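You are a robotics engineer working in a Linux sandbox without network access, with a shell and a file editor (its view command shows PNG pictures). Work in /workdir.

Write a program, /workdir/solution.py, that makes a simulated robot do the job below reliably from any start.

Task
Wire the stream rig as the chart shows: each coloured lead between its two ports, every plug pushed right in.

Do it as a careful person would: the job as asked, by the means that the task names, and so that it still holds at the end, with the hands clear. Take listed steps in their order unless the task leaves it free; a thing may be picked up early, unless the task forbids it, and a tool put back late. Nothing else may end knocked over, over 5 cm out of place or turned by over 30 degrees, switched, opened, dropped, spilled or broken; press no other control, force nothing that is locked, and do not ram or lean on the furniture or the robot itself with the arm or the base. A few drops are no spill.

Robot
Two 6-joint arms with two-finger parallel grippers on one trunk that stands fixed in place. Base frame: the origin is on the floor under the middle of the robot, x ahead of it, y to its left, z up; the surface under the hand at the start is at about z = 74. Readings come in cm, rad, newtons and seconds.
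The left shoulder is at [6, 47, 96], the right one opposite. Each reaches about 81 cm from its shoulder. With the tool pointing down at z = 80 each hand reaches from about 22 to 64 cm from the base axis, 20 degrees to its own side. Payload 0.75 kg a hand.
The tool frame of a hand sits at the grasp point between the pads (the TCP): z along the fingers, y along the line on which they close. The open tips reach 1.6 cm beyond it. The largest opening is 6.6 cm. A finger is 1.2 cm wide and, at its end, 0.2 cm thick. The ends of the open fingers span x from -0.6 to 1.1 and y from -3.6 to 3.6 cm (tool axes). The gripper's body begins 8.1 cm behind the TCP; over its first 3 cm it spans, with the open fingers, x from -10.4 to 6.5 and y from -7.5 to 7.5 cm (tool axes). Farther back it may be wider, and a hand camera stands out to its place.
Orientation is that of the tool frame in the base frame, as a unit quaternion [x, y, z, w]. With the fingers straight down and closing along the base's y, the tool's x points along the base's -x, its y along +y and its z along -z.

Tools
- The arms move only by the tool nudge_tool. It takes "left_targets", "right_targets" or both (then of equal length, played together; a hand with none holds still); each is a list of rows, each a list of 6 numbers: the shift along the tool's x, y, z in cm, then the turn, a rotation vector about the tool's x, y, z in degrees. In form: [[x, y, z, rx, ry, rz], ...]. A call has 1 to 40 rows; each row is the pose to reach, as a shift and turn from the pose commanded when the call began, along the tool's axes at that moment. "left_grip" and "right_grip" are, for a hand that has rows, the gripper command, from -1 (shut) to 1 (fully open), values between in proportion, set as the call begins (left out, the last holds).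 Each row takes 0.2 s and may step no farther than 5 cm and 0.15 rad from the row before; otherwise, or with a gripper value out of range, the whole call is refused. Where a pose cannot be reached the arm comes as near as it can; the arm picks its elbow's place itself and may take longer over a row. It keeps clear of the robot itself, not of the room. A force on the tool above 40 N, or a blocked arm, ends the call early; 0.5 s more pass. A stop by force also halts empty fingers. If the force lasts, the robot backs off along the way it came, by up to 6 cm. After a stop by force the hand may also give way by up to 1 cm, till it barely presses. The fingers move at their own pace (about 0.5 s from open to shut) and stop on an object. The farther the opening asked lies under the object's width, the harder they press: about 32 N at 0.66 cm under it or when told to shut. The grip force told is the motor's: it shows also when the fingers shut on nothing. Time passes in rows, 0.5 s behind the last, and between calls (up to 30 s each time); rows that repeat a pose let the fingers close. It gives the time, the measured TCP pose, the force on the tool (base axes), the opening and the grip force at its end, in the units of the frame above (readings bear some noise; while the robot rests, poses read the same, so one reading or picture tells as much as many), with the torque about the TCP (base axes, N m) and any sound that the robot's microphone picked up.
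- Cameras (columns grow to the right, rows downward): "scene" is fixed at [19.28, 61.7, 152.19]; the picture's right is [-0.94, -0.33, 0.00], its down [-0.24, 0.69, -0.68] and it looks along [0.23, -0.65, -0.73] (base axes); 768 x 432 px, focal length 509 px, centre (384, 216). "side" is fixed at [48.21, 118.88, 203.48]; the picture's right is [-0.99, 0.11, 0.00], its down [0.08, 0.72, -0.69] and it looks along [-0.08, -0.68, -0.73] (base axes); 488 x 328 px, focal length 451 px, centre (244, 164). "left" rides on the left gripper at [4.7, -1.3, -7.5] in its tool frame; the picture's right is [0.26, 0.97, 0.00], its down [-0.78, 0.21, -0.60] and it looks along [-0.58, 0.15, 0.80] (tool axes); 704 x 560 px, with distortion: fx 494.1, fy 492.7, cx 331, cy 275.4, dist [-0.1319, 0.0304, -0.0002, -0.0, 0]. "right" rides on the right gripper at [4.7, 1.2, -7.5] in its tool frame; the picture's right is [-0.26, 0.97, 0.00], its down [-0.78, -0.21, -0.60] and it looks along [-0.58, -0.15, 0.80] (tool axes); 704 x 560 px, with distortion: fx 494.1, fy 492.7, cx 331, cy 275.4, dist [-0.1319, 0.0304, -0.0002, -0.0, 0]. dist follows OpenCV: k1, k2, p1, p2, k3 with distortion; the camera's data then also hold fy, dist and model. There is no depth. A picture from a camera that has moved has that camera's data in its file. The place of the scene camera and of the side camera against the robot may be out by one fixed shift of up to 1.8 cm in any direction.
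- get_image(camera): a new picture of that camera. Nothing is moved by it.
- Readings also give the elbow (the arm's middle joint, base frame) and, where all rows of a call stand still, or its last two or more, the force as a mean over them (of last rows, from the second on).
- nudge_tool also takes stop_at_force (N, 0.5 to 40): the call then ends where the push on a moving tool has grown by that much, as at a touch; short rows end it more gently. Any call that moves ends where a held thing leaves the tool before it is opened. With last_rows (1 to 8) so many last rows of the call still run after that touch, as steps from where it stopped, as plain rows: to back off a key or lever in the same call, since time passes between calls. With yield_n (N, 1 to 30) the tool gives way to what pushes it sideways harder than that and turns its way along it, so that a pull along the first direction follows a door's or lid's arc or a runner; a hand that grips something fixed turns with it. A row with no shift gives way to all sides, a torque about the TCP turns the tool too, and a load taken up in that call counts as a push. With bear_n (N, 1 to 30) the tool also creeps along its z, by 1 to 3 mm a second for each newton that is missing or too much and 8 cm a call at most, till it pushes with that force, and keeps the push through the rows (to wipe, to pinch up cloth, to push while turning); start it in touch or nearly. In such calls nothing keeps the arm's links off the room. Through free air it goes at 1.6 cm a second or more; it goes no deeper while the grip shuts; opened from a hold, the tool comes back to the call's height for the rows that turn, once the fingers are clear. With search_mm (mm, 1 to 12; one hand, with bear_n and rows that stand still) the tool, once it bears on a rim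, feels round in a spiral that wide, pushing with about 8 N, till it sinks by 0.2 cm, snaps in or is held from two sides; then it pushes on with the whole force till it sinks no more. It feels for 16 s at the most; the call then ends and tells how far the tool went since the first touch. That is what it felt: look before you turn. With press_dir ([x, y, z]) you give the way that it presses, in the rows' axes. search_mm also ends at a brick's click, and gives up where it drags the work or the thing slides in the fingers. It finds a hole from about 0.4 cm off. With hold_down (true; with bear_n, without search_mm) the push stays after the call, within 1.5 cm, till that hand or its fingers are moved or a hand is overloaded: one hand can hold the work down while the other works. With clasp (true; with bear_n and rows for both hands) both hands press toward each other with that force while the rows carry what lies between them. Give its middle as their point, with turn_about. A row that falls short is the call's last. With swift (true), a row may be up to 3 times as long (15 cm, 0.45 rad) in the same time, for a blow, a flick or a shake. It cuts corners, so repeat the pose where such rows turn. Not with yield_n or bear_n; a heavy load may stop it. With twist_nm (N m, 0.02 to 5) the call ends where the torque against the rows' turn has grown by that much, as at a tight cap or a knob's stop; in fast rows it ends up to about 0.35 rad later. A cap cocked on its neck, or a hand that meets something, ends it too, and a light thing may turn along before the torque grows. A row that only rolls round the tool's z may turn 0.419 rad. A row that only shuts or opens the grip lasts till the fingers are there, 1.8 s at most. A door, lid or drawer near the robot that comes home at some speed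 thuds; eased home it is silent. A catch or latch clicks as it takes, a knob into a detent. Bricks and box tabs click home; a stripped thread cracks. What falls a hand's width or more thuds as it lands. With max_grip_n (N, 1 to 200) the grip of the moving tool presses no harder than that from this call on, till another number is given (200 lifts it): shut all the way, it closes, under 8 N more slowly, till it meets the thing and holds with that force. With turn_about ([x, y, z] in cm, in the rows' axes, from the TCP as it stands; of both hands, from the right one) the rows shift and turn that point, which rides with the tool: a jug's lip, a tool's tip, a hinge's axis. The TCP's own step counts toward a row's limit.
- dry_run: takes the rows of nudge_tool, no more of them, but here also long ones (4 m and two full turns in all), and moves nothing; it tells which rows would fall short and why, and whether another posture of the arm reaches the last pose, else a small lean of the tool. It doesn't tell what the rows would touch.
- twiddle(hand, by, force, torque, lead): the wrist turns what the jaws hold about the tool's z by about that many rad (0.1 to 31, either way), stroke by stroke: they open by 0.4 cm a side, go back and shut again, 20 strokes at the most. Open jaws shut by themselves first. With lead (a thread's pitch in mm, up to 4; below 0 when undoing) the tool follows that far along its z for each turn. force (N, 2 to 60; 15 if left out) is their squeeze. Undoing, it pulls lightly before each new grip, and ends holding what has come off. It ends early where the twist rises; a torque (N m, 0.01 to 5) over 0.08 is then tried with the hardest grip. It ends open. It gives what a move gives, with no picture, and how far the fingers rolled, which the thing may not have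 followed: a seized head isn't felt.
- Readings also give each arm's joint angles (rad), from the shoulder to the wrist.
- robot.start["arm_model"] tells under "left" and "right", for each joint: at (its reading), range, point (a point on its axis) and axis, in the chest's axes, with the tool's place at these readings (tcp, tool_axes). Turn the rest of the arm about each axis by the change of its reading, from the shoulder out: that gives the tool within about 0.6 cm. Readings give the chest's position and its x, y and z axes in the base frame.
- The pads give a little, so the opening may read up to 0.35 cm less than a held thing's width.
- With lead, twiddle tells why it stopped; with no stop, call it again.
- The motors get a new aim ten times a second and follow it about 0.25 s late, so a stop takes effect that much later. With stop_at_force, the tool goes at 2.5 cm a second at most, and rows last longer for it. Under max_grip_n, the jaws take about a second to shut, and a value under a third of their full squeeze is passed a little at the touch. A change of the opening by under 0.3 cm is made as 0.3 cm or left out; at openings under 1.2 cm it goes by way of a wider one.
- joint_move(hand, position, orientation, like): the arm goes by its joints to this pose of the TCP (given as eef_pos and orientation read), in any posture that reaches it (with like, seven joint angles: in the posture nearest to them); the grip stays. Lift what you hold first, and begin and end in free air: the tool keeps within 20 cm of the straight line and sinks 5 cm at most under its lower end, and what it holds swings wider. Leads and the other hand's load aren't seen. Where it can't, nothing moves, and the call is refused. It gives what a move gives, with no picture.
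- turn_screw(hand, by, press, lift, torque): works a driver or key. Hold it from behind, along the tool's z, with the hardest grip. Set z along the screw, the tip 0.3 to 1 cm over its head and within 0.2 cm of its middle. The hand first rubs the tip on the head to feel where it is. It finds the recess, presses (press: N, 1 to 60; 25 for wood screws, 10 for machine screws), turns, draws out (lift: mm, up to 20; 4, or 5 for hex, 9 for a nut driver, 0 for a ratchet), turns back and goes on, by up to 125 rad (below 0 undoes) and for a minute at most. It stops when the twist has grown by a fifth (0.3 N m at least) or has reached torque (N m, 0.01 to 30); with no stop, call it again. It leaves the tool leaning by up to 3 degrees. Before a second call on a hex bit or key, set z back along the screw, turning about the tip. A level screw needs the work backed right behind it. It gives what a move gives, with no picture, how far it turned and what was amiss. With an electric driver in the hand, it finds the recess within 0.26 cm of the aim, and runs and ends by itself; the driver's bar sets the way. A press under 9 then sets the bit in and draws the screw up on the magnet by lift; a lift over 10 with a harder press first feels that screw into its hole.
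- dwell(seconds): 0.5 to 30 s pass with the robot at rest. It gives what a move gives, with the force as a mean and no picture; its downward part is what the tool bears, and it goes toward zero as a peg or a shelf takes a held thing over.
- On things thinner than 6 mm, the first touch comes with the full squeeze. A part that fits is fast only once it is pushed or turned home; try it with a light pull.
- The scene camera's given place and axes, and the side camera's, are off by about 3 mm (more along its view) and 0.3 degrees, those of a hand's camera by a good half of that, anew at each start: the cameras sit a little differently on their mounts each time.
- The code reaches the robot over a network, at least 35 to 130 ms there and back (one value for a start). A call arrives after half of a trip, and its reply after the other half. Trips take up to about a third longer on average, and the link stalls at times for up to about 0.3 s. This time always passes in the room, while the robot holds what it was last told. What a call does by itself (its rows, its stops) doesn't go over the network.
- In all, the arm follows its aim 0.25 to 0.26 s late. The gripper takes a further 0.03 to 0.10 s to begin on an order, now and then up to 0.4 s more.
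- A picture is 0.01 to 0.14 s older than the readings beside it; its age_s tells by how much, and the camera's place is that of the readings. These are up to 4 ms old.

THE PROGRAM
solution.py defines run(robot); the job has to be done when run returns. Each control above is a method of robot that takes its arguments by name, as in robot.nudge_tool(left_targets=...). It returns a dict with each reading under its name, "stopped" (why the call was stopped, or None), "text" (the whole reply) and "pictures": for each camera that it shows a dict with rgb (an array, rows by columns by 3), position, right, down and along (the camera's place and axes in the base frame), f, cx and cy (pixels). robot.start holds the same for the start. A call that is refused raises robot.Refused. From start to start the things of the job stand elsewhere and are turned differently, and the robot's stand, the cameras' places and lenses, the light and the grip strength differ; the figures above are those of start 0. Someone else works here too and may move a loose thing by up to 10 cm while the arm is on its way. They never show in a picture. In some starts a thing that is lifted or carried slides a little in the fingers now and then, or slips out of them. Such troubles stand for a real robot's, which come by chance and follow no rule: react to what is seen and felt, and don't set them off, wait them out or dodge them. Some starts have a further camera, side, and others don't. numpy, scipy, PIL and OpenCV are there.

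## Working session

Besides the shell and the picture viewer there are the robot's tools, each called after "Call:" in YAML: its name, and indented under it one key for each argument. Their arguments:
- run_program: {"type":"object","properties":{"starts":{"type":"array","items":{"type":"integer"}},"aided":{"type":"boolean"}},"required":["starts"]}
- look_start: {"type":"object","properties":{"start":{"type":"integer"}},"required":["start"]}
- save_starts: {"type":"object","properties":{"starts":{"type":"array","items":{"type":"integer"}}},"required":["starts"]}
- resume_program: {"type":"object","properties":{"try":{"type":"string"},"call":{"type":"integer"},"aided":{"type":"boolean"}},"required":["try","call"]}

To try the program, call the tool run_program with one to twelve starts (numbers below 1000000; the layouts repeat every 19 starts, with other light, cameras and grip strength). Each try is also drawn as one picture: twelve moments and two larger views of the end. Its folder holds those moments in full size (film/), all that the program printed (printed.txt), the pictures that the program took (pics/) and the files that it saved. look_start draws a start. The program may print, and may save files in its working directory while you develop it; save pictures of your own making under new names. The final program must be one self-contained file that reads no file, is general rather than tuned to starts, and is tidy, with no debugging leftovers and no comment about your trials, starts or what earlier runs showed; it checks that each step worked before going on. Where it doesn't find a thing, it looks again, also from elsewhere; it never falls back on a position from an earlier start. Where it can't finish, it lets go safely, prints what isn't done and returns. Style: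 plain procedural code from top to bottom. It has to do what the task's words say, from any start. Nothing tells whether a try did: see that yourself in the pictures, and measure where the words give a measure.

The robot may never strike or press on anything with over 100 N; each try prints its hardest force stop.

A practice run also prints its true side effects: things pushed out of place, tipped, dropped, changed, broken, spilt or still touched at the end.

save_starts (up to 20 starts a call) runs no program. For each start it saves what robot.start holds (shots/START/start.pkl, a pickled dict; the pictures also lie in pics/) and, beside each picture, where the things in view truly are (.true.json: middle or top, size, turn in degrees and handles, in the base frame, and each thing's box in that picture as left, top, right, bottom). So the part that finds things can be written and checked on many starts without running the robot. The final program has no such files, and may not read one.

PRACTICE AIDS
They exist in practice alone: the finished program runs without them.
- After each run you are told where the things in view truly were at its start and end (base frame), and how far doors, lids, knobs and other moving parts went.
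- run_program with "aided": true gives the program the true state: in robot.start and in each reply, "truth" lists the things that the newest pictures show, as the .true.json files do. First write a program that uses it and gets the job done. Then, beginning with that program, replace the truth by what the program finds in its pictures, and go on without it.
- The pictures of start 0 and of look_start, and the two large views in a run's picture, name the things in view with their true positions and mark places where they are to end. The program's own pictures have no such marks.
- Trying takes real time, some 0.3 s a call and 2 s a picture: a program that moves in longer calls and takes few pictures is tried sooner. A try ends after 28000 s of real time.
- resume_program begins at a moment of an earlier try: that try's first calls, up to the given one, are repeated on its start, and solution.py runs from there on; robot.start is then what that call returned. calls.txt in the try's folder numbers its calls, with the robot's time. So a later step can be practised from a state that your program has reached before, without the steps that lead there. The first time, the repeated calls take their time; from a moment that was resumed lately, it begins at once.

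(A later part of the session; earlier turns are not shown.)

```bash
cd /workdir; wc -l src/*.py; ls dev | head -100; ls runs | tail -20
```

```text
   310 src/1_core.py
   309 src/2_arm.py
   228 src/3_plug.py
   159 src/4_table.py
   240 src/5_plan.py
   788 src/6_job.py
    82 src/debug_tail.py
  2116 total
__pycache__
a1.py
a2.py
a3.py
arm.py
ba0.pkl
cache_0.pkl
cache_1.pkl
cache_10.pkl
cache_11.pkl
cache_12.pkl
cache_13.pkl
cache_14.pkl
cache_15.pkl
cache_16.pkl
cache_17.pkl
cache_18.pkl
cache_2.pkl
cache_3.pkl
cache_4.pkl
cache_5.pkl
cache_6.pkl
cache_7.pkl
cache_8.pkl
cache_9.pkl
cal4.pkl
cal8.pkl
core.py
dbg.py
e8.py
ed.py
elbow.pkl
exp1.py
exp10.py
exp11.py
exp12.py
exp13.py
exp2.py
exp3.py
exp4.py
exp5.py
exp6.py
exp7.py
exp8.py
exp9.py
fdiff.py
fing.py
fp.py
fs.py
ins.py
jobs.pkl
land.pkl
letters.pkl
lib.py
m_003_start0.pkl
mate.npy
meas.py
mont.py
p_003_start0.pkl
plug.py
pst.py
rl.py
sfm.py
sfm2.py
show.py
sm.py
sol.py
sol_before.py
sq.py
startviews.pkl
t_all.py
t_b2.py
t_blk.py
t_cal.py
t_chart.py
t_col.py
t_cov.py
t_cr.py
t_elbow.py
t_fit.py
t_fr.py
t_fr2.py
t_ik.py
t_land.py
t_land2.py
t_lay.py
t_lk.py
t_loc.py
t_mate.py
t_ov.py
t_ov2.py
t_ovl.py
t_pk.py
t_pl.py
t_pl2.py
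t_plan.py
t_reg.py
t_reg2.py
t_shape.py
t_shots.py
045_start80
045_start83
045_start86
045_start88
045_start91
046_start101
046_start102
046_start103
046_start104
046_start105
046_start106
046_start107
046_start108
046_start109
046_start110
046_start111
046_start112
047_start103
048_start103
049_start103
```

```bash
cd /workdir; cat src/4_table.py
```

```text
# ---- How the leads lie on the table ----

CELL, TABLE_EDGE, TABLE_END = 0.2, -27.5, 44.0
# The cells of the table's map, at the height of a cable.
TABLE = np.stack(np.meshgrid(np.arange(-38, 0, CELL), np.arange(-50, 50, CELL), 0.45, indexing="ij"), -1)[:, :, 0]
# How well a lead counts as showing where the picture can't tell.
HALF_SHOWN = 0.54
# How many cells from its middle a lead may be pinched to carry it.
OFF_MIDDLE = 24


def overhang(point):
    """How far a point lies beyond the table's near edge or its ends."""
    return max(TABLE_EDGE - point[0], abs(point[1]) - TABLE_END)


def cell_of(points):
    cells = np.int32(np.round((np.asarray(points)[..., :2] - TABLE[0, 0, :2]) / CELL))
    return tuple(np.moveaxis(np.clip(cells, 0, np.array(TABLE.shape[:2]) - 1), -1, 0))


def map_table(views):
    """For each colour, how much of each cell it covers in the nearest view; and which cells were in sight."""
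    covers, nearest = dict.fromkeys(HUES, 0), np.inf
    for view in views:
        pixels, distance = project(view["camera"], TABLE), np.linalg.norm(TABLE - view["camera"][:3, 3], axis=2)
        better = (sample(view["free"], pixels) > 0.99) & (TABLE[..., 0] > TABLE_EDGE) & (distance < nearest)
        covers = {colour: np.where(better, sample(view[colour], pixels), covers[colour]) for colour in HUES}
        nearest = np.where(better, distance, nearest)
    return covers, np.isfinite(nearest)


def course(line, k, reach=3):
    """The way that a line runs at this point."""
    return np.arctan2(*(line[k + reach] - line[k - reach])[::-1])


def trace(toll, start, yaw, end=None):
    """The smooth line of a cable's length, in steps of 0.5 cm, that costs least toll; to the end, if that is known."""
    bends = np.array([0, -0.07, 0.07, -0.2, 0.2, -0.42, 0.42])
    lines, courses, costs, best = start[None, None], np.array([yaw]), np.zeros(1), (np.inf, None)
    for count in range(1, 72):
        parents, courses = np.repeat(np.arange(len(costs)), len(bends)), (courses[:, None] + bends).ravel()
        points = lines[parents, -1] + 0.5 * np.c_[np.cos(courses), np.sin(courses)]
        costs = (costs[:, None] + 2 * bends ** 2).ravel() + toll[cell_of(points)]
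        rest = 0 * points if end is None else end - points
        left, veer = np.linalg.norm(rest, axis=1), abs(wrapped(np.arctan2(*rest.T[::-1]) - courses))
        order = np.argsort(costs + np.maximum(0, left + veer * np.minimum(left / 4, 2) - (33 - count / 2)))
        keys = np.int64(np.c_[points / 0.25, courses / 0.2] + 500) @ [1, 1000, 1000000]
        keep = order[np.sort(np.unique(keys[order], return_index=True)[1])[:700]]
        lines = np.concatenate([lines[parents[keep]], points[keep, None]], 1)
        courses, costs = courses[keep], costs[keep]
        totals = costs + 4 * left[keep] + 0.5 * max(0, 54 - count)
        if totals.min() < best[0] and count >= (58 if end is None else 40):
            best = (totals.min(), lines[totals.argmin()])
    return best[1]


def rooted(views, plug):
    """Adds the place on the table's map at which the plug's cable starts."""
    eye, end = views[int(middle(plug)[1] < 0)]["camera"][:3, 3], tail(plug)
    return plug | {"root": (eye + (end - eye) * (eye[2] - 0.45) / (eye[2] - end[2]))[:2]}


def cable_from(covers, seen, plug, end=None):
    """The line of the cable that starts at this plug, in steps of one cell."""
    toll = np.where(seen, 0.6 * (1 - covers[plug["colour"]]) + 1.4 * (1 - np.max(list(covers.values()), 0)), 0.4)
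    cable = trace(toll, plug["root"], heading(plug["pose"]) + np.pi, end)
    stations = np.arange(0, len(cable) - 1, CELL / 0.5)
    return np.transpose([np.interp(stations, np.arange(len(cable)), column) for column in cable.T])


def lost_mate(covers, seen, plug):
    """A stand-in for the plug that was not found at the other end of this one's cable."""
    cable = cable_from(covers, seen, plug)
    end = frame(turn([0, 0, course(cable, len(cable) - 4)]), [*cable[-1], 0.6])
    pose = end @ frame(position=[PLUGS[plug["kind"]]["long"] + BOOT, 0, 0])
    return plug | {"pose": pose, "root": cable[-1], "lost": True}


def crossed(covers, seen, right, left):
    """Whether the cable between these two plugs crosses itself, so that each plug lies on the other's side."""
    if np.linalg.norm(middle(left) - middle(right)) > 9:
        return False
    cable = cable_from(covers, seen, left, right["root"])
    courses = [heading(left["pose"]) + np.pi, *(course(cable, k) for k in range(3, len(cable) - 3, 3)),
               heading(right["pose"])]
    return wrapped(np.diff(courses)).sum() < -3.4


def follow_lead(covers, seen, plugs):
    """A lead's line from tip to tip, in steps of one cell, and how surely it is uppermost at each point."""
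    colour, size = plugs[0]["colour"], PLUGS[plugs[0]["kind"]]
    if "lost" in plugs[0]:
        cable = cable_from(covers, seen, plugs[1])[::-1]
    else:
        cable = cable_from(covers, seen, plugs[0], plugs[1]["root"])
    stations = np.arange(size["tip"], -size["long"] - BOOT, -CELL)
    first, second = (np.array([along(plug, station) - tail(plug) for station in stations])[:, :2] + plug["root"]
                     for plug in plugs)
    line = np.vstack([first, cable, second[::-1]])
    bare = np.r_[stations > -0.4, np.zeros(len(cable), bool), stations[::-1] > -0.4]
    across = line + np.gradient(line, axis=0)[:, ::-1] * [1, -1] * np.array([-0.7, 0, 0.7])[:, None, None]
    shown = sample(covers[colour], (across - TABLE[0, 0, :2])[..., ::-1] / CELL).max(0)
    shown = np.where(seen[cell_of(line)] & ~bare, shown, HALF_SHOWN)
    shown = cv2.erode(np.float32(shown), np.ones((3, 1), np.uint8)).ravel()
    return line, np.full(len(line), HALF_SHOWN) if colour == "black" else shown


def meetings(a, b):
    """The numbers of the steps, along each of two lines, at which they cross."""
    a_step, b_step, between = np.diff(a, axis=0)[:, None], np.diff(b, axis=0)[None], b[None, :-1] - a[:-1, None]
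    area, on_a, on_b = (u[..., 0] * v[..., 1] - u[..., 1] * v[..., 0] + 1e-12
                        for u, v in ((a_step, b_step), (between, b_step), (between, a_step)))
    return np.argwhere((abs(on_a / area - 0.5) < 0.5) & (abs(on_b / area - 0.5) < 0.5))


def crossings(first, second):
    """For each place where two leads cross: its number along the first, and how much better the first shows there."""
    (a, a_shown), (b, b_shown) = first, second
    return [(i, a_shown[i:i + 2].min() - b_shown[j:j + 2].min()) for i, j in meetings(a, b)]


def finger_zone(plug, reach):
    """Points beside a plug's body where the fingertips go, by side, distance from the body and place along it."""
    size = PLUGS[plug["kind"]]
    stations = np.linspace(-0.9, 0.5, 5) - size["long"] / 2
    side, out, ahead = np.meshgrid([1, -1], size["wide"] / 2 + reach, stations, indexing="ij")
    level = frame(turn([0, 0, heading(plug["pose"])]), [*plug["pose"][:2, 3], 0.45])
    return apply(level, np.stack([ahead, side * out, 0 * out], -1))


def intrusions(lines, colour, line, k):
    """How surely each of the other leads would come between fingers that pinch this line at this point, from 0 to 1."""
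    axes = turn([0, 0, course(line, k)])[:2, :2] * [1.15, 1]
    rooms = np.array([abs((other - line[k]) @ axes).max(1).min() for other in lines.values()])
    return np.clip((1.6 - rooms) / 0.7, 0, 1) * [other != colour for other in lines]


def describe_table(covers, seen, plugs):
    """The colour maps, each lead's line, which lead lies under which and where, and which crowds a plug or a middle."""
    leads = [follow_lead(covers, seen, plugs[k:k + 2]) for k in range(0, len(plugs), 2)]
    under, passes = np.zeros((len(leads),) * 2, bool), [[] for _ in leads]
    for a, b in itertools.permutations(range(len(leads)), 2):
        found = crossings(leads[a], leads[b])
        passes[a] += [(k, margin, b) for k, margin in found]
        under[a, b] = sum(margin for _, margin in found) < 0 or any(margin < -0.15 for _, margin in found)
    crowded = np.zeros((len(plugs), len(leads)))
    for k, plug in enumerate(plugs):
        zone = np.vstack([finger_zone(plug, np.array([0.1, 0.4, 0.7])).reshape(-1, 3), middle(plug)])
        for lead, (line, _) in enumerate(leads):
            thick = abs(np.arange(len(line)) - len(line) / 2) > 80
            gaps = np.linalg.norm(line[:, None] - zone[:, :2], axis=2).min(1) - 0.5 * thick
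            crowded[k, lead] = np.clip(1.5 - 2 * gaps.min(), 0, 1) * (lead != k // 2)
    lines = {plug["colour"]: line for plug, (line, _) in zip(plugs[::2], leads)}
    pinned = [np.min([intrusions(lines, colour, line, len(line) // 2 + k) + max(0, abs(k) - 9) / 40
                      for k in range(-OFF_MIDDLE, OFF_MIDDLE + 1, 3)], 0) for colour, line in lines.items()]
    return SimpleNamespace(plugs=plugs, covers=covers, lines=lines, under=under, passes=passes, crowded=crowded,
                           pinned=np.array(pinned))
```

```bash
cd /workdir; cat src/5_plan.py; cat dev/t_pl2.py
```

```text
# ---- Planning the order of work ----
# A beam search over rough states of the table. A set of states is a dict of arrays with one row for each state.
# Plugs 2k and 2k + 1 belong to lead k, the one for the port farther left first.

# A carried lead is laid with its bend at APEX_X and its plugs at LAID_X, LAID_SPAN apart, about one of PLACES in y.
APEX_X, LAID_X, LAID_SPAN = -26.0, -10.0, 7.0
PLACES = np.arange(-33, 33.1, 1.5)
# How far a plug can go from its mate before it drags that along, and how far one hand can take it.
DRAG_SPAN, HAND_SPAN = 16.5, 45.0
BEAM = 500


def shoulder(job, hand):
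    return apply(inverse(rig_pose(job)), job.arms[hand]["points"][1])


def nearest_pinch(job):
    """The least x at which a cable that runs across the table is easily pinched."""
    return max(TABLE_EDGE, TRUNK_X + 7 - rig_pose(job)[0, 3])


def stretching(stretch):
    return np.where(stretch < 59, np.maximum(0, stretch - 55) ** 2 / 12, 12)


def reach_costs(job, x, y, yaw=0.0):
    """A rough cost for holding a plug at these places, for each hand and lean (the last axis)."""
    costs = []
    for hand, (back, awkward) in itertools.product(HANDS, ((5.5, 0), (9.5, 0.05), (14, 0.3))):
        base = shoulder(job, hand)
        costs.append(awkward + stretching(np.hypot(x - back * np.cos(yaw) - base[0], y - back * np.sin(yaw) - base[1])))
    return np.stack(costs, -1)


def lift_costs(job, y):
    """A rough cost for holding a whole lead up over these places, for each hand (the last axis)."""
    base = np.transpose([shoulder(job, hand) for hand in HANDS])
    aside = abs(y[:, None] - base[1]) - 14
    return stretching(np.sqrt((APEX_X + 12 - base[0]) ** 2 + aside ** 2 + (36 - base[2]) ** 2))


def hemmed(state, facts, x, y):
    """How badly the seated plugs and the cables that hang from them hem in a plug that lies at this place."""
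    near, sag = np.clip((x + 8) / 3, 0, 1)[:, None], np.clip((x + 4) / 6, -1.3, 0)[:, None] ** 2
    spans = facts.homes - facts.homes[facts.mates]
    cables = facts.homes - facts.ends * sag * spans ** 2 / 120 * state["seated"][:, facts.mates]
    close = np.clip(1 - abs(y[:, None] - cables) / (2.8 + 2.7 * near), 0, 1)
    return ((1.5 + 4.5 * near) * close * state["seated"]).sum(1)


def overlap(first, second):
    return np.maximum(0, np.minimum(first[..., 1], second[..., 1]) - np.maximum(first[..., 0], second[..., 0]))


def unfinished(state):
    return ~(state["seated"][:, ::2] & state["seated"][:, 1::2])


def unbegun(state):
    return ~(state["seated"][:, ::2] | state["seated"][:, 1::2])


def half_done(state):
    return state["seated"][:, ::2] ^ state["seated"][:, 1::2]


def pulling(span, outward):
    """The cost of seating a lead's first plug, by how far it then is from its mate and how far it moves away."""
    return 0.14 * np.maximum(0, span - DRAG_SPAN) + 0.3 * (span > DRAG_SPAN) + 0.8 * np.clip(-outward - 1, 0, 10)


def sprung(x, span):
    """The angle to which its cable turns a plug that lies at this x, this far to the side of its seated mate."""
    return np.clip(0.037 * span - 0.066 * x - 0.29, 0, 1.2)


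def outlook(state, facts):
    """A rough cost of what lies ahead: leads that are out of place, that are covered or that lie in others' way."""
    y, waiting = state["y"], unbegun(state)
    pulls = pulling((facts.homes - y[:, facts.mates]) * facts.ends, (facts.homes - y) * facts.ends)
    astray = np.minimum(np.minimum(pulls[:, ::2], pulls[:, 1::2]), 1.2) + 2 * (abs(y - facts.homes)[:, ::2] > HAND_SPAN)
    pairs = waiting[..., None] & waiting[:, None] & ~np.eye(waiting.shape[1], dtype=bool)
    in_way = np.minimum(overlap(state["extent"][:, :, None], facts.beds) / 3, 1) * pairs
    mutual = np.minimum(in_way, in_way.swapaxes(1, 2))
    return ((astray + 0.5 * state["under"].any(2)) * waiting + 0.4 * mutual.sum(2) + 0.3 * in_way.max(2)).sum(1)


def branch(states, allowed):
    """A copy of a state for each move that is allowed in it, the copies' row numbers, and the moves."""
    parent, *move = np.nonzero(allowed)
    return {key: values[parent] for key, values in states.items()}, np.arange(len(parent)), *move


def lay(state, lead, extent, move):
    """Notes a move that leaves a lead uppermost across this extent in y; gives its overlap with unfinished leads."""
    rows = np.arange(len(lead))
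    covered = overlap(extent[:, None], state["extent"])
    covered[rows, lead] = 0
    state["extent"][rows, lead], state["moved"][rows, lead] = extent, True
    state["under"][rows, lead], state["under"][rows, :, lead] = False, covered > 1.8
    state["moves"][rows, (state["moves"][..., 0] < 0).argmax(1)] = move
    return covered * unfinished(state)


def seatings(job, facts, states):
    """All states that seating one more plug leads to; a loose mate is drawn along."""
    state, rows, plug = branch(states, ~states["seated"])
    x, y, yaw = state["x"], state["y"], state["yaw"]
    lead, mate, end, home = plug // 2, plug ^ 1, facts.ends[plug], facts.homes[plug]
    first, fresh = ~state["seated"][rows, mate], ~state["moved"][rows, lead]
    span, outward = (home - y[rows, mate]) * end, (home - y[rows, plug]) * end
    reach = reach_costs(job, x[rows, plug], y[rows, plug], yaw[rows, plug]) + facts.at_port[plug]
    state["cost"] += (np.minimum(reach.min(1), facts.at_port[plug].min(1) + 2)
                      + hemmed(state, facts, x[rows, plug], y[rows, plug])
                      + first * (pulling(span, outward) + half_done(state).sum(1))
                      + fresh * (facts.awkward[plug] + (facts.crowded[plug] * ~state["moved"]).sum(1))
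                      + (state["under"][rows, lead] * (0.7 + 3 * unfinished(state))).sum(1))
    slack, skew = np.clip(15 - span, 0, 12), np.clip(-end * yaw[rows, mate], -0.7, 0.7)
    rest = 14.6 - slack * (1 - 0.25 * skew + 0.026 * (x[rows, plug] + outward))
    ahead = np.minimum(3.75 + 0.58 * (x[rows, mate] - rest), -2.5)
    for values, new in ((x, ahead), (y, home - end * rest), (yaw, -end * sprung(ahead, rest))):
        values[rows, mate] = np.where(first, new, values[rows, mate])
    y[rows, plug], state["seated"][rows, plug] = home, True
    before, after = state["extent"][rows, lead], np.sort(np.c_[home, y[rows, mate]], 1) + [-1.5, 1.5]
    passed = np.c_[np.minimum(before, after)[:, 0], np.maximum(before, after)[:, 1]]
    swept = overlap(passed[:, None], state["extent"]) * unfinished(state)
    swept[rows, lead] = 0
    covered = lay(state, lead, after, np.c_[plug, np.full(len(plug), np.nan)])
    state["cost"] += (0.6 * np.minimum(covered, 4) + 0.12 * first[:, None] * np.minimum(swept, 8)).sum(1)
    return state | {"total": state["cost"] + outlook(state, facts)}


def carryings(job, facts, states):
    """All states that carrying one whole lead to another place leads to."""
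    free = unbegun(states) & (~half_done(states).any(1) | ~states["moved"].any(1))[:, None]
    state, rows, lead, place = branch(states, free[..., None].repeat(len(PLACES), 2))
    plugs, goal, fresh = 2 * lead[:, None] + [0, 1], PLACES[place], ~state["moved"][rows, lead]
    sides = goal[:, None] + [LAID_SPAN / 2, -LAID_SPAN / 2]
    reach = lift_costs(job, state["y"][rows[:, None], plugs].mean(1)) + facts.at_place[place]
    bends = np.where(state["moved"], (state["y"][:, ::2] + state["y"][:, 1::2]) / 2, facts.bends)
    stacked = (abs(bends - goal[:, None]) < 4.8) & unbegun(state) & (np.arange(bends.shape[1]) != lead[:, None])
    tiresome = facts.tiresome[lead] + 3 * (facts.pinned[lead] * ~state["moved"]).sum(1)
    state["cost"] += (1 + reach.min(1) + np.where(fresh, tiresome, facts.again) + 2.5 * stacked.sum(1)
                      + sum(hemmed(state, facts, np.full(len(lead), LAID_X), side) for side in sides.T) / 2
                      + (state["under"][rows, lead] * (2 + 4 * unfinished(state))).sum(1))
    for key, new in (("x", LAID_X), ("y", sides), ("yaw", 0)):
        state[key][rows[:, None], plugs] = new
    covered = lay(state, lead, sides[:, ::-1] + [-1.2, 1.2], np.c_[2 * lead, goal])
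    state["cost"] += np.minimum(0.3 * covered, 1.2).sum(1)
    return state | {"total": state["cost"] + outlook(state, facts)}


def best_states(groups, count):
    """The cheapest of these states, leaving out those that are nearly alike."""
    states = {key: np.concatenate([group[key] for group in groups]) for key in groups[0]}
    order = np.argsort(states["total"])
    traits = np.c_[(states["y"][:, ::2] / 4).round(), states["seated"], states["moved"]][order]
    keys = (traits @ np.sin(np.arange(traits.shape[1]) + 1)).round(6)
    keep = order[np.sort(np.unique(keys, return_index=True)[1])[:count]]
    return {key: values[keep] for key, values in states.items()}


def gather_facts(job, table):
    """What holds in every state: where each plug belongs, and what makes a plug or a lead hard to take as it lies."""
    plugs, mates = table.plugs, np.arange(len(table.plugs)) ^ 1
    homes = np.float32([PORTS[plug["port"]]["y"] for plug in plugs])
    lost = np.array(["lost" in plug for plug in plugs])
    awkward = [1.2 * job.misses[plug["port"]] + 0.6 * job.offers[plug["port"]] + 2 * (abs(plug["pose"][2, 2]) < 0.5)
               + 4 * (abs(heading(plug["pose"])) > 1.75) for plug in plugs]
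    x, y = np.transpose([line[len(line) // 2] for line in table.lines.values()])
    tiresome = [0.5 * job.carries[colour] for colour in table.lines] + np.clip(nearest_pinch(job) - x, 0, 2)
    return SimpleNamespace(homes=homes, mates=mates, ends=np.resize(np.int8([1, -1]), len(plugs)),
                           beds=homes.reshape(-1, 2)[:, ::-1] + np.float32([-1.5, 1.5]), crowded=table.crowded,
                           at_port=reach_costs(job, -1.4, homes), at_place=lift_costs(job, PLACES),
                           awkward=awkward + 4 * (lost | lost[mates]), tiresome=tiresome, pinned=table.pinned,
                           again=0.3 + max(0, nearest_pinch(job) - APEX_X) / 2,
                           bends=np.where(abs(x - APEX_X) < 2.5, y, np.inf))


def plan(job, table):
    """The moves that wire the rig: (plug, None) seats a plug, and (plug, y) carries its lead to y."""
    plugs, facts = table.plugs, gather_facts(job, table)
    x, y, _ = np.float32([[middle(plug) for plug in plugs]]).transpose(2, 0, 1)
    extents = [(line[:, 1].min() - 0.6, line[:, 1].max() + 0.6) for line in table.lines.values()]
    states = {"x": x, "y": y, "yaw": np.float32([[heading(plug["pose"]) for plug in plugs]]),
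              "seated": np.array([[plug["port"] in job.gaps for plug in plugs]]), "extent": np.float32([extents]),
              "moved": np.zeros((1, len(extents)), bool), "under": table.under[None],
              "cost": np.zeros(1), "moves": np.full((1, 5 * len(plugs), 2), -1, np.float32)}
    while not states["seated"].all():
        wired = [seatings(job, facts, states)]
        for _ in range(4):
            states = best_states([carryings(job, facts, states)], BEAM // 3)
            wired.append(seatings(job, facts, states))
        states = best_states(wired, BEAM)
    return [(plugs[int(plug)], None if np.isnan(y) else y) for plug, y in states["moves"][0] if plug >= 0]


def knots(job, table):
    """For each pair of unfinished leads, whether each lies under the other, directly or by way of other such leads."""
    loose = np.array([plug["port"] not in job.gaps for plug in table.plugs]).reshape(-1, 2).any(1)
    below = table.under & np.outer(loose, loose)
    for lead in range(len(loose)):
        below = below | np.outer(below[:, lead], below[lead])
    return below & below.T & ~np.eye(len(loose), dtype=bool)


def unhookings(job, table):
    """Moves that undo a crossing of knotted leads: an uppermost end is swung about where it is first held down.

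    Gives their costs, the plugs' numbers and the places (x, y, yaw) for the plugs, cheapest first.
    """
    knotted, lines, moves = knots(job, table), list(table.lines.values()), []
    for number, plug in enumerate(table.plugs):
        lead, size, port = number // 2, PLUGS[plug["kind"]], plug["port"]
        line, passes = lines[lead], table.passes[lead]
        if number % 2:
            line, passes = line[::-1], [(len(line) - 2 - k, margin, other) for k, margin, other in passes]
        held = min((k for k, margin, _ in passes if margin < 0), default=0)
        undone = sum(k < held and knotted[lead, other] for k, _, other in passes)
        if port in job.gaps or "lost" in plug or not undone or not 30 < held < len(line) - 25:
            continue
        pivot = max(held - 8, (held + 1 + max(k for k, _, _ in passes if k < held)) // 2)
        others = [line[pivot + 5:] if other == lead else lines[other] for other in range(len(lines))]
        bodies = [along(other, -back) for other in table.plugs if other is not plug for back in (0, 1.3, 2.6)]
        things = np.vstack([np.c_[other, np.full(len(other), 0.25)] for other in others]
                           + [[x, y, 0.9] for x, y, _ in bodies])
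        for yaw, more in itertools.product(np.arange(-1.5, 1.51, 0.04), (0, -1.5, 1.5, 3)):
            way = np.array([np.cos(yaw), np.sin(yaw)])
            tip = line[pivot] + (pivot * CELL + more) * way
            leg, place = np.linspace(tip, line[pivot], pivot), np.r_[tip - (size["tip"] + size["long"] / 2) * way, yaw]
            made = np.array([len(meetings(leg[[0, -1]], other)) for other in others])
            on_table = tip[0] < -1.2 and place[0] > TABLE_EDGE + 4 and abs(place[1]) < 41
            if made @ knotted[lead] < undone and not made[lead] and on_table and np.linalg.norm(tip - line[0]) < 22:
                gap = (np.linalg.norm(leg[:22, None] - things[:, :2], axis=2) - things[:, 2]).min() - size["wide"] / 2
                bend = wrapped(yaw - course(line, pivot) - np.pi)
                cost = (0.7 * (made.sum() - undone) + 1.5 * max(0, 1.2 - gap) + 0.8 * bend ** 2 + 0.15 * abs(more)
                        + 0.3 * abs(yaw) + table.crowded[number].sum() + 1.2 * job.misses[port]
                        + 0.5 * job.unhooked[port])
                moves.append((cost, number, tuple(place)))
    return sorted(moves)
import sys,glob,pickle,time,re; sys.path.insert(0,'.')
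from sol import *
WIR='blue black black red blue yellow yellow red purple purple green orange green orange'.split()
nm=lambda p:('K' if p['colour']=='black' else p['colour'][0].upper())+'lr'[p['port']!=WIR.index(p['colour'])]
def jobfor(t): return SimpleNamespace(arms=t['arms'],errors=t['errors'],gaps=t['gaps'],misses=Counter(),carries=Counter(),offers=Counter(),unhooked=Counter())
def show(tag,t):
    T=SimpleNamespace(**t); job=jobfor(t); t0=time.time(); mv=plan(job,T); cs=[nm(p)[0] for p in T.plugs[::2]]
    print(tag,'%.0fs %.1f'%(time.time()-t0,job.plan_cost),' '.join(f"{nm(p)[0]}{(middle(p)[1]+middle(q)[1])/2:.0f}" for p,q in sorted(zip(T.plugs[::2],T.plugs[1::2]),key=lambda p:-middle(p[0])[1])),*[f"{cs[a]}<{cs[b]}" for a,b in zip(*np.nonzero(T.under))],'|',' '.join(nm(p) if y is None else nm(p)[0]+'>%d'%y for p,y in mv),flush=True)
if __name__=='__main__':
    if len(sys.argv)>1:
        for a in sys.argv[1:]:
            tag,ks=a.split(':'); T=pickle.load(open(sorted(glob.glob('/workdir/runs/*'+tag))[-1]+'/tables.pkl','rb'))
            for k in ks.split(','): show(tag+':'+k,T[int(k)])
    else:
        best={}
        for d in sorted(glob.glob('/workdir/runs/0[2-9]*_start*')):
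            try: T=pickle.load(open(d+'/tables.pkl','rb'))
            except: continue
            if T and 'arms' in T[0] and not T[0]['gaps'] and len(T[0]['plugs'])==14: best[int(d.split('start')[1])%19]=T[0]
        for s in sorted(best): show('L%d'%s,best[s])
```

```bash
cd /workdir; cat src/6_job.py | sed -n 1,420p
```

```text
# ---- Getting to know the rig and the chart ----

CHART_SCALE = 0.531


def read_chart(views):
    """The colour of the lead at each port, from the row of plug marks on the chart; None if it can't be made out."""
    z, y = np.meshgrid(np.arange(14, 40, 0.1), np.arange(-40, 40, 0.1), indexing="ij")
    wall = np.dstack([np.full(z.shape, WALL_X), y, z])
    totals, counts = np.zeros((len(HUES), *z.shape)), np.zeros(z.shape)
    for view in views:
        _, across, up = np.moveaxis(plane_points(view["camera"], 0, WALL_X), 2, 0)
        view = tint(view, (abs(across) < 18) & (up > 12) & (up < 26))
        pixels = project(view["camera"], wall)
        seen = sample(view["free"], pixels) > 0.99
        totals += [sample(view[colour], pixels) * seen for colour in HUES]
        counts += seen
    covers = np.array([cv2.blur(total / np.maximum(counts, 1), (5, 15)) for total in totals])
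    ink, unseen = covers.max(0), cv2.blur(np.float32(counts == 0), (5, 15))
    marks = np.int32(np.round([10 * CHART_SCALE * port["y"] for port in PORTS]))
    on_marks = np.mean([np.roll(ink, -k, 1) for k in marks], 0)
    between = np.mean([np.roll(ink + unseen, -k, 1) for k in (marks[1:] + marks[:-1]) // 2], 0)
    score = (on_marks - between)[:, 200:-200]
    row, column = np.unravel_index(score.argmax(), score.shape)
    found = covers[:, row, column + 200 + marks]
    wiring = [list(HUES)[k] for k in found.argmax(0)]
    pairs = [[port["kind"] for port, lead in zip(PORTS, wiring) if lead == colour] for colour in set(wiring)]
    clear = (found.max(0) - np.sort(found, 0)[-2]).min() > 0.3
    return wiring if clear and all(len(kinds) == 2 and kinds[0] == kinds[1] for kinds in pairs) else None


def view_from(job, hand, x, y, z, tilt):
    """A picture from about this place and tilt (degrees), or from the nearest one that the hand can reach."""
    for aside, more in itertools.product(range(0, 40, 3), (0, 10, -10)):
        pose = frame(attitude(np.radians(tilt + more), -0.25 * SIDE[hand]), [x, y + SIDE[hand] * aside, z])
        if np.isfinite(strain(job, hand, pose, WIDE_OPEN)):
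            take_turn(job, hand)
            travel(job, hand, pose, WIDE_OPEN)
            return look(job, hand)
    raise Amiss(f"the {hand} hand can't get to its lookout")


def find_bearings(job):
    """Finds the rig, learns each arm's errors and reads the chart."""
    for hand in HANDS:
        look(job, hand)
    walls = []
    for attempt in range(3):
        for hand in HANDS:
            side = SIDE[hand]
            for x, y, z, tilt in ((-18, 12, 29, 0), (-15, 5, 14, 35), (-18, 30, 29, 0)):
                view_from(job, hand, x - 2 * attempt, side * (y + 3 * attempt), z, tilt)
            walls.append(view_from(job, hand, -15 + 2 * attempt, side * (8 + 3 * attempt), 36 - 3 * attempt, 52))
        wiring = read_chart(walls) or read_chart(walls[-2:])
        if wiring and all(sum(sighting[0] == hand for sighting in job.sightings) >= 3 for hand in HANDS):
            job.wiring = wiring
            return
    raise Amiss("the rig or its chart can't be made out")


def ports_of(job, colour):
    return [port for port, lead in enumerate(job.wiring) if lead == colour]


def seated(job, port):
    """The plug that is, or is to be, in this port."""
    pose = seat(port, job.gaps.get(port, 0))
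    return {"colour": job.wiring[port], "kind": PORTS[port]["kind"], "pose": pose, "port": port}


# ---- Choosing a grip ----

CARRY_Z = 11.0


def hold(kind, tilt, lift=0.2):
    """The hand's pose in the plug's frame: the pads on the body's sides, their lowest corner lift above its bottom."""
    sine, cosine, size = np.sin(tilt), np.cos(tilt), PLUGS[kind]
    z = lift - size["tall"] / 2 + 1.6 * cosine + max(0.76 * sine, -0.26 * sine)
    depth = (z - 0.25 * sine - 0.1) / cosine
    back = size["long"] / 2 + np.clip(0.55 - 2 * tilt, 0.2, 0.55)
    return frame(attitude(tilt), [0.25 * cosine - depth * sine - back, 0, z])


def upright(plug):
    """The plug's pose without its roll, and no lower than the table."""
    yaw, pitch, _ = Rotation.from_matrix(plug["pose"][:3, :3]).as_euler("ZYX")
    position = plug["pose"][:3, 3] + [0, 0, max(0, PLUGS[plug["kind"]]["tall"] / 2 - middle(plug)[2])]
    return frame(Rotation.from_euler("ZY", [yaw, pitch]).as_matrix(), position)


def lookout(grasp):
    """The pose from which the hand looks at what it is to take with this grasp."""
    return raised(grasp @ frame(position=[1.0, 0, -7.0]), 8.0)


def beneath(job, points):
    """Whether any of these points would meet a plug that is in its port if it went straight up or down."""
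    x, y, _ = points[points[:, 2] < PORT_Z + 1].T
    sizes = [(PLUGS[PORTS[port]["kind"]], PORTS[port]["y"]) for port in job.gaps]
    return any(((x > -size["long"] - BOOT - 0.2) & (abs(y - at) < size["wide"] / 2 + 0.15)).any() for size, at in sizes)


def choose_grip(job, plug, target, hands=HANDS):
    """The least cost, hand (None if there is none) and tilt for taking the plug and bringing it to the target pose."""
    kind, best = plug["kind"], (np.inf, None, None)
    wide, low = PLUGS[kind]["wide"], middle(plug)[2] < PORT_Z - 1
    for hand, tilt in itertools.product(hands, np.radians([15, 10, 20, 25, 30, 35, 40, 45, 0, -10])):
        grasp, end = upright(plug) @ hold(kind, tilt), target @ hold(kind, tilt)
        barred = cramped(job, grasp) or low and beneath(job, apply(grasp, hand_points(wide + 1.2)))
        cost = np.inf if barred else 3 * abs(tilt - np.radians(17))
        short = frame(position=[-3, 0, 0]) @ end
        for pose, opening in ((end, wide), (grasp, wide + 1.4), (lookout(grasp), WIDE_OPEN),
                              (raised(grasp, CARRY_Z), wide), (raised(short, CARRY_Z), wide)):
            cost += strain(job, hand, pose, opening) if cost < best[0] else 0
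        if cost < best[0]:
            best = (cost, hand, tilt)
    return best


# ---- Looking at the ports and the table ----

# A plug that stands out of its port by less than HOME is in; at the very end one gets another push unless it is SNUG.
HOME, SNUG = 0.15, 0.1


def gap_at(job, view, port, outs):
    """How far the plug stands out of its port, fitted from each of these guesses; None if no plug is seen there."""
    reaches = (14, 8, 5, 4) if np.linalg.norm(view["camera"][:3, 3] - seat(port)[:3, 3]) < 30 else (5, 4)
    spread = np.diag([0.6, 0.06, 0.04, 0.02, 0.02, 0.02]) ** 2
    fits = [fit_plug(view, job.wiring[port], PORTS[port]["kind"], seat(port, out), spread, reaches) for out in outs]
    fit = max(fits, key=lambda fit: fit["match"])
    return -fit["pose"][0, 3] if fit["match"] > 0.55 and fit["seen"] > 0.4 else None


def inspect(job, port):
    """Looks closely at a port and notes how far its plug stands out, or that none is in it; also its neighbours."""
    plug = seated(job, port)
    _, hand, tilt = choose_grip(job, plug, plug["pose"])
    if hand is None:
        raise Amiss(f"{PORTS[port]['name']} is out of reach")
    take_turn(job, hand)
    job.checked.discard(port)
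    for aside in (0, 3):
        pose = frame(position=[0, aside * SIDE[hand], aside]) @ lookout(seat(port) @ hold(plug["kind"], tilt))
        travel(job, hand, pose, WIDE_OPEN)
        view = tint(look(job, hand))
        for other in [port] + [other for other in job.gaps if 0 < abs(PORTS[other]["y"] - PORTS[port]["y"]) < 5]:
            gap = gap_at(job, view, other, np.arange(0, PLUGS[PORTS[other]["kind"]]["tip"], 0.5))
            if gap is not None and (other == port or gap < HOME):
                job.gaps[other] = gap
                job.checked.add(other)
        if port in job.checked:
            return view
    job.gaps.pop(port, None)
    return view


def without_seated(job, view):
    covered = np.any([silhouette(view, seated(job, port), 1.2) for port in job.gaps], 0)
    return view | {"clear": view["clear"] & ~covered}


def gone(view, plug):
    """Whether the place where this plug lay is in plain sight and shows too little of its colour."""
    spots = np.mgrid[0.4 - PLUGS[plug["kind"]]["long"]:-0.3:0.3, -0.5:0.6:0.25, :1].reshape(3, -1).T
    pixels = project(view["camera"], apply(plug["pose"], spots))
    return sample(view["clear"], pixels).min() > 0.99 and sample(view[plug["colour"]], pixels).mean() < 0.25


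def note_plugs(job, views):
    """Brings the loose plugs up to date (hidden ones stay, with little worth); gives the colours that lack one."""
    views, lacking = [without_seated(job, view) for view in views], []
    for colour in sorted(set(job.wiring)):
        ports = [port for port in ports_of(job, colour) if port not in job.gaps]
        fits = [fit for view in views for fit in find_plugs(view, colour, PORTS[ports[0]]["kind"])] if ports else []
        for fit in fits:
            fit["worth"] -= 0.25 * sum(np.linalg.norm(middle(fit) - spot) < 2 for spot in job.blanks[colour])
            fit["worth"] -= max(0, overhang(middle(fit)) - 0.5)
        known = [plug | {"worth": min(plug["worth"], 0.62)} for plug in job.loose.get(colour, [])
                 if not any(gone(view, plug) for view in views)]
        job.loose[colour] = best_plugs(fits + known, len(ports))
        lacking += [colour] * (len(job.loose[colour]) < len(ports))
    return lacking


def search(job, colour):
    """Looks for this lead's plugs in its ports, then over the table from nearer by, and from other places each time."""
    job.searches += 1
    for port in set(ports_of(job, colour)) - set(job.gaps):
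        if colour not in note_plugs(job, [inspect(job, port)]):
            return
    homes = [PORTS[port]["y"] for port in ports_of(job, colour)]
    near = np.mean([middle(plug)[1] for plug in job.loose[colour]] or homes)
    x, aside, z, tilt = ((-22, 4, 24, 0), (-15, 0, 22, 10), (-20, -5, 16, 25))[job.searches % 3]
    for y in sorted(np.array([32, 11, -11, -32]) + aside, key=lambda y: abs(y - near)):
        view = view_from(job, "left" if y + rig_pose(job)[1, 3] > 0 else "right", x, y, z, tilt)
        if colour not in note_plugs(job, [tint(view)]):
            return


def survey(job):
    """Looks down with both hands: are the seated plugs still in, and how do the leads lie that can be found?"""
    for hand in HANDS:
        park(job, hand)
    views = [tint(look(job, hand)) for hand in HANDS]
    for port in set(job.gaps) - job.checked:
        gap = gap_at(job, views[PORTS[port]["y"] < 0], port, [job.gaps[port]])
        if gap is None or gap > 0.45:
            inspect(job, port)
    lacking = note_plugs(job, views)
    if lacking:
        search(job, lacking[job.searches // 3 % len(lacking)])
    covers, seen = map_table(views)
    plugs = []
    for colour, found in job.loose.items():
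        home = {port: rooted(views, seated(job, port)) for port in ports_of(job, colour) if port in job.gaps}
        loose = [rooted(views, plug) for plug in found]
        if len(home) + len(loose) == 1:
            loose.append(lost_mate(covers, seen, *home.values(), *loose))
        if home or loose:
            loose.sort(key=lambda plug: middle(plug)[1])
            if len(found) == 2 and crossed(covers, seen, *loose):
                loose.reverse()
            plugs += [home.get(port) or loose.pop() | {"port": port} for port in ports_of(job, colour)]
    return describe_table(covers, seen, plugs)


# ---- Taking a plug and laying it down ----

# By so much the opening reads less than the width of a gripped plug.
PAD_GIVE = 0.13


def forget(job, colour, spot):
    job.loose[colour] = [plug for plug in job.loose[colour] if np.linalg.norm(middle(plug) - spot) > 1]


def find_again(job, plug, hand, tilt):
    """Goes over the plug; gives it as it is seen from there, and the view."""
    take_turn(job, hand)
    colour, kind, spot = plug["colour"], plug["kind"], middle(plug)
    travel(job, hand, lookout(upright(plug) @ hold(kind, tilt)), WIDE_OPEN)
    view = without_seated(job, tint(look(job, hand)))
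    fits = find_plugs(view, colour, kind) + [fit_lying(view, colour, kind, *spot[:2], heading(plug["pose"]))]
    for fit in fits:
        unmoved = np.linalg.norm(middle(fit) - spot) < 0.6 and np.linalg.norm(tail(fit) - tail(plug)) < 0.8
        fit["worth"] += 0.15 * (unmoved and fit["worth"] < 0.5)
    found = best_plugs([fit for fit in fits if np.linalg.norm(middle(fit) - spot) < 2.5], 1)
    forget(job, colour, spot)
    job.loose[colour] += found
    if not found:
        job.blanks[colour].append(spot)
        raise Amiss(f"the {colour} plug is not where it was seen")
    return plug | found[0], view


def finger_room(view, plug):
    """How far the left and the right finger may stand off the plug's sides without landing on something else."""
    reaches = np.arange(0.3, 1.7, 0.1)
    zone = finger_zone(plug, reaches)
    taken = sample(obstacles(view, plug, HUES), project(view["camera"], zone)).reshape(zone.shape[:3]).max(2) > 0.5
    return np.clip(np.where(taken.any(1), reaches[taken.argmax(1)], 2) / 2 - 0.1, 0.45, 0.7)


def overlay(view, plug):
    """Where shut fingers get in beside leads that lie on the plug (None if none do), and how far to draw it back."""
    size, bore = PLUGS[plug["kind"]], HOLES[plug["kind"]][0] / 2
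    ahead, across = np.meshgrid(np.arange(-4, 6, 0.1), np.arange(-4, 4.01, 0.1), indexing="ij")
    points = np.dstack([ahead - size["long"] / 2, across, np.full(ahead.shape, size["tall"] / 2 + 0.2)])
    others = obstacles(view, plug, set(HUES) - {plug["colour"]})
    taken = sample(others, project(view["camera"], apply(upright(plug), points))) > 0.5
    taken &= (ahead < size["long"] / 2 - 0.5) | (abs(across) > bore + 0.2)
    end, over, entry = size["long"] / 2 + size["tip"], taken & (abs(across) < size["wide"] / 2 + 0.3), None
    if (over & (abs(ahead) < 0.9)).sum() > 10:
        distance = np.hypot(1.3 * ahead, across) + 9 * cv2.dilate(np.uint8(taken), np.ones((17, 11), np.uint8))
        entry = np.array([ahead.flat[distance.argmin()], across.flat[distance.argmin()], 0])
    over &= (ahead > -0.9) & (ahead < end)
    crossed = min((over & (across > 0.1)).sum(), (over & (across < -0.1)).sum()) > 3
    return entry, end + 0.7 - max(0, ahead[over].min()) if crossed else 0


def let_go(job, hand, wider=1.2):
    grip(job, hand, max(job.reading[f"{hand}_width"], 0.6) + wider)
    job.held = None
    go(job, hand, shifted(tool_pose(job, hand), np.r_[-0.5, 0, 3, 0, 0, 0]), 1.5)


def lower(job, hand, grasp):
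    """Comes down to the grasp in short steps, but no farther once a finger bears on something; gives what is left."""
    for height in (1.0, 0.5, 0, 0):
        left = height + settle(job, hand, raised(grasp, grasp[2, 3] + height), 0.2, 1, 0.6)
        if job.reading[f"{hand}_contact_force"][2] > 9 or not height and not 0.2 < left < 0.8:
            break
    return left


def take_hold(job, hand, plug, tilt, room, entry=None, lift=0.2):
    """Grips the plug by the sides of its body; True if the grip's width shows it to stand on edge.

    With an entry, the fingers come down there shut and part what lies on the plug. A finger that lands on a neighbour
    eases off and sweeps that aside.
    """
    colour, size = plug["colour"], PLUGS[plug["kind"]]
    grasp = upright(plug) @ frame(position=[0, (room[0] - room[1]) / 2, 0]) @ hold(plug["kind"], tilt, lift)
    if entry is None:
        settle(job, hand, raised(grasp, grasp[2, 3] + 2.0), 0.2, 4, 3.0, size["wide"] + sum(room))
    else:
        above = raised(grasp, grasp[2, 3] + size["tall"] + 0.15 - lift)
        beside = frame(position=upright(plug)[:3, :3] @ entry) @ above
        go(job, hand, raised(beside, beside[2, 3] + 3.5), opening=0)
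        for pose in (beside, above):
            settle(job, hand, pose, 0.15, 2, 1.2)
        grip(job, hand, size["wide"] + sum(room))
    if lower(job, hand, grasp) > 0.6:
        ease(job, hand)
        let_go(job, hand, 2.6)
        raise Amiss(f"a finger landed on something beside the {colour} plug")
    width = grip(job, hand, 0) + PAD_GIVE
    on_edge = abs(width - size["tall"]) < abs(width - size["wide"])
    if abs(width - size["tall" if on_edge else "wide"]) > 0.22:
        let_go(job, hand)
        raise Amiss(f"the {colour} plug was not gripped properly")
    held = inverse(tool_pose(job, hand)) @ upright(plug)
    squared = frame(attitude(np.arctan2(held[2, 0], -held[0, 0])).T, held[:3, 3] * [1, 0, 1])
    job.held = plug | {"hand": hand, "pose": squared}
    return on_edge


def carrying(job, pose):
    """The hand's pose at which the held plug has this pose."""
    return pose @ inverse(job.held["pose"])


def put_down(job, place=None):
    """Lays the held plug on the table, at the given pose or else under the hand and clear of the rig."""
    plug, hand = job.held, job.held["hand"]
    if job.reading[f"{hand}_width"] > 0.5:
        now = tool_pose(job, hand) @ plug["pose"]
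        place = lying(plug["kind"], min(now[0, 3] - 1.5, -9), now[1, 3], heading(now)) if place is None else place
        goal = carrying(job, place)
        swing(job, hand, raised(goal, tool_pose(job, hand)[2, 3]))
        settle(job, hand, raised(goal, goal[2, 3] + 0.15), 0.3, 2, 1.5)
        job.loose[plug["colour"]].append(plug | {"pose": place, "worth": 0.62})
    let_go(job, hand)


def spread_out(job):
    """Lays the held plug well to the side of its mate, so that their lead, which stood on edge, falls open."""
    colour, port, hand = job.held["colour"], job.held["port"], job.held["hand"]
    mates = job.loose[colour] + [seated(job, other) for other in ports_of(job, colour) if other in job.gaps]
    here = tool_pose(job, hand)[1, 3]
    there = middle(mates[0])[1] if mates else here
    first = np.copysign(1, here - there) * (-1) ** job.spreads[port]
    job.spreads[port] += 1
    for side, yaw, span in itertools.product((first, -first), (0.8, 0.4, 0), (20, 16)):
        place = lying(job.held["kind"], -14, there + side * span, side * yaw)
        goal = carrying(job, place)
        cost = strain(job, hand, goal, 3) + strain(job, hand, raised(goal, CARRY_Z), 3)
        if np.isfinite(cost) and overhang(place[:3, 3]) < -4 and not cramped(job, goal):
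            return put_down(job, place)
    raise Amiss(f"the {colour} lead stands on edge")


def other_leads(table, colour):
    return np.max([cover for other, cover in table.covers.items() if other != colour], 0)


def resting_place(job, table, plug, spot):
    """A pose for the plug near this spot (x, y, yaw) on the table, in reach and free of other leads; else None."""
    kind, mates = plug["kind"], [PORTS[port]["y"] for port in ports_of(job, plug["colour"]) if port in job.gaps]
    steps = np.array(list(itertools.product((0, -1.5, 1.5, -3, 3.5, -5), (0, -1, 1, -2, 2, -4.5, 4.5, -7, 7),
                                            (0, -0.7 * spot[2]))))
    steps = steps[spot[0] + steps[:, 0] < -PLUGS[kind]["tip"] - 3.5]
    crowding = cv2.blur(np.float32(other_leads(table, plug["colour"])), (17, 17))
    costs = 3 * crowding[cell_of(spot + steps)] + abs(steps) @ [0.08, 0.12, 0.8]
    for tried in job.laid[plug["port"]]:
        costs += np.maximum(0, 1.5 - np.linalg.norm((spot + steps)[:, :2] - tried, axis=1) / 2)
    best = (np.inf, None)
    for k in np.argsort(costs):
        if costs[k] < best[0]:
            x, y, yaw = spot + steps[k]
            place = lying(kind, x, y, yaw)
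            later = lying(kind, x, y, np.copysign(sprung(x, abs(y - mates[0])), y - mates[0]) if mates else yaw)
            onward = choose_grip(job, plug | {"pose": later}, seat(plug["port"]))[0]
            cost = costs[k] + 0.3 * choose_grip(job, plug, place)[0] + 0.1 * min(onward, 20)
            if cost < best[0]:
                best = (cost, place)
    return best[1]


# ---- Pushing a plug home ----

def see_held(job):
    """Looks at the plug in the fingers; gives its true pose, and the trim from true poses to the arm's reckoning."""
    hand, colour, kind, held = (job.held[key] for key in ("hand", "colour", "kind", "pose"))
    if job.reading[f"{hand}_width"] < PLUGS[kind]["wide"] - 0.5:
        raise Amiss(f"the {colour} plug slipped out")
    view = tint(look(job, hand))
    tool = view["camera"] @ inverse(mount(job, hand))
    axes = np.kron(np.eye(2), (tool @ held)[:3, :3])
    spread, reaches = axes @ np.diag([0.5, 0.2, 0.3, 0.015, 0.06, 0.012]) ** 2 @ axes.T, (20, 10, 5, 4)
    fits = [fit_plug(view, colour, kind, tool @ held, spread, reaches)]
    if fits[0]["match"] < 0.8:
        slips = [frame(turn([0, pitch, 0]), [x, 0, -1.5 * pitch]) for x in (-0.7, 0, 0.7) for pitch in (-0.25, 0, 0.25)]
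        fits += [fit_plug(view, colour, kind, tool @ held @ slip, spread, reaches) for slip in slips]
    best = max(fits, key=lambda fit: fit["match"])
    if best["match"] < 0.55:
        raise Amiss(f"the {colour} plug can't be made out in the fingers")
    job.held["pose"] = inverse(tool) @ best["pose"]
    return best["pose"], tool_pose(job, hand) @ inverse(tool)


def tip_depth(job, trim):
    """How far the held plug's tip is beyond the boxes' fronts."""
    pose = inverse(trim) @ tool_pose(job, job.held["hand"]) @ job.held["pose"]
    return apply(pose, [PLUGS[job.held["kind"]]["tip"], 0, 0])[0]


def before_port(job, distance):
```

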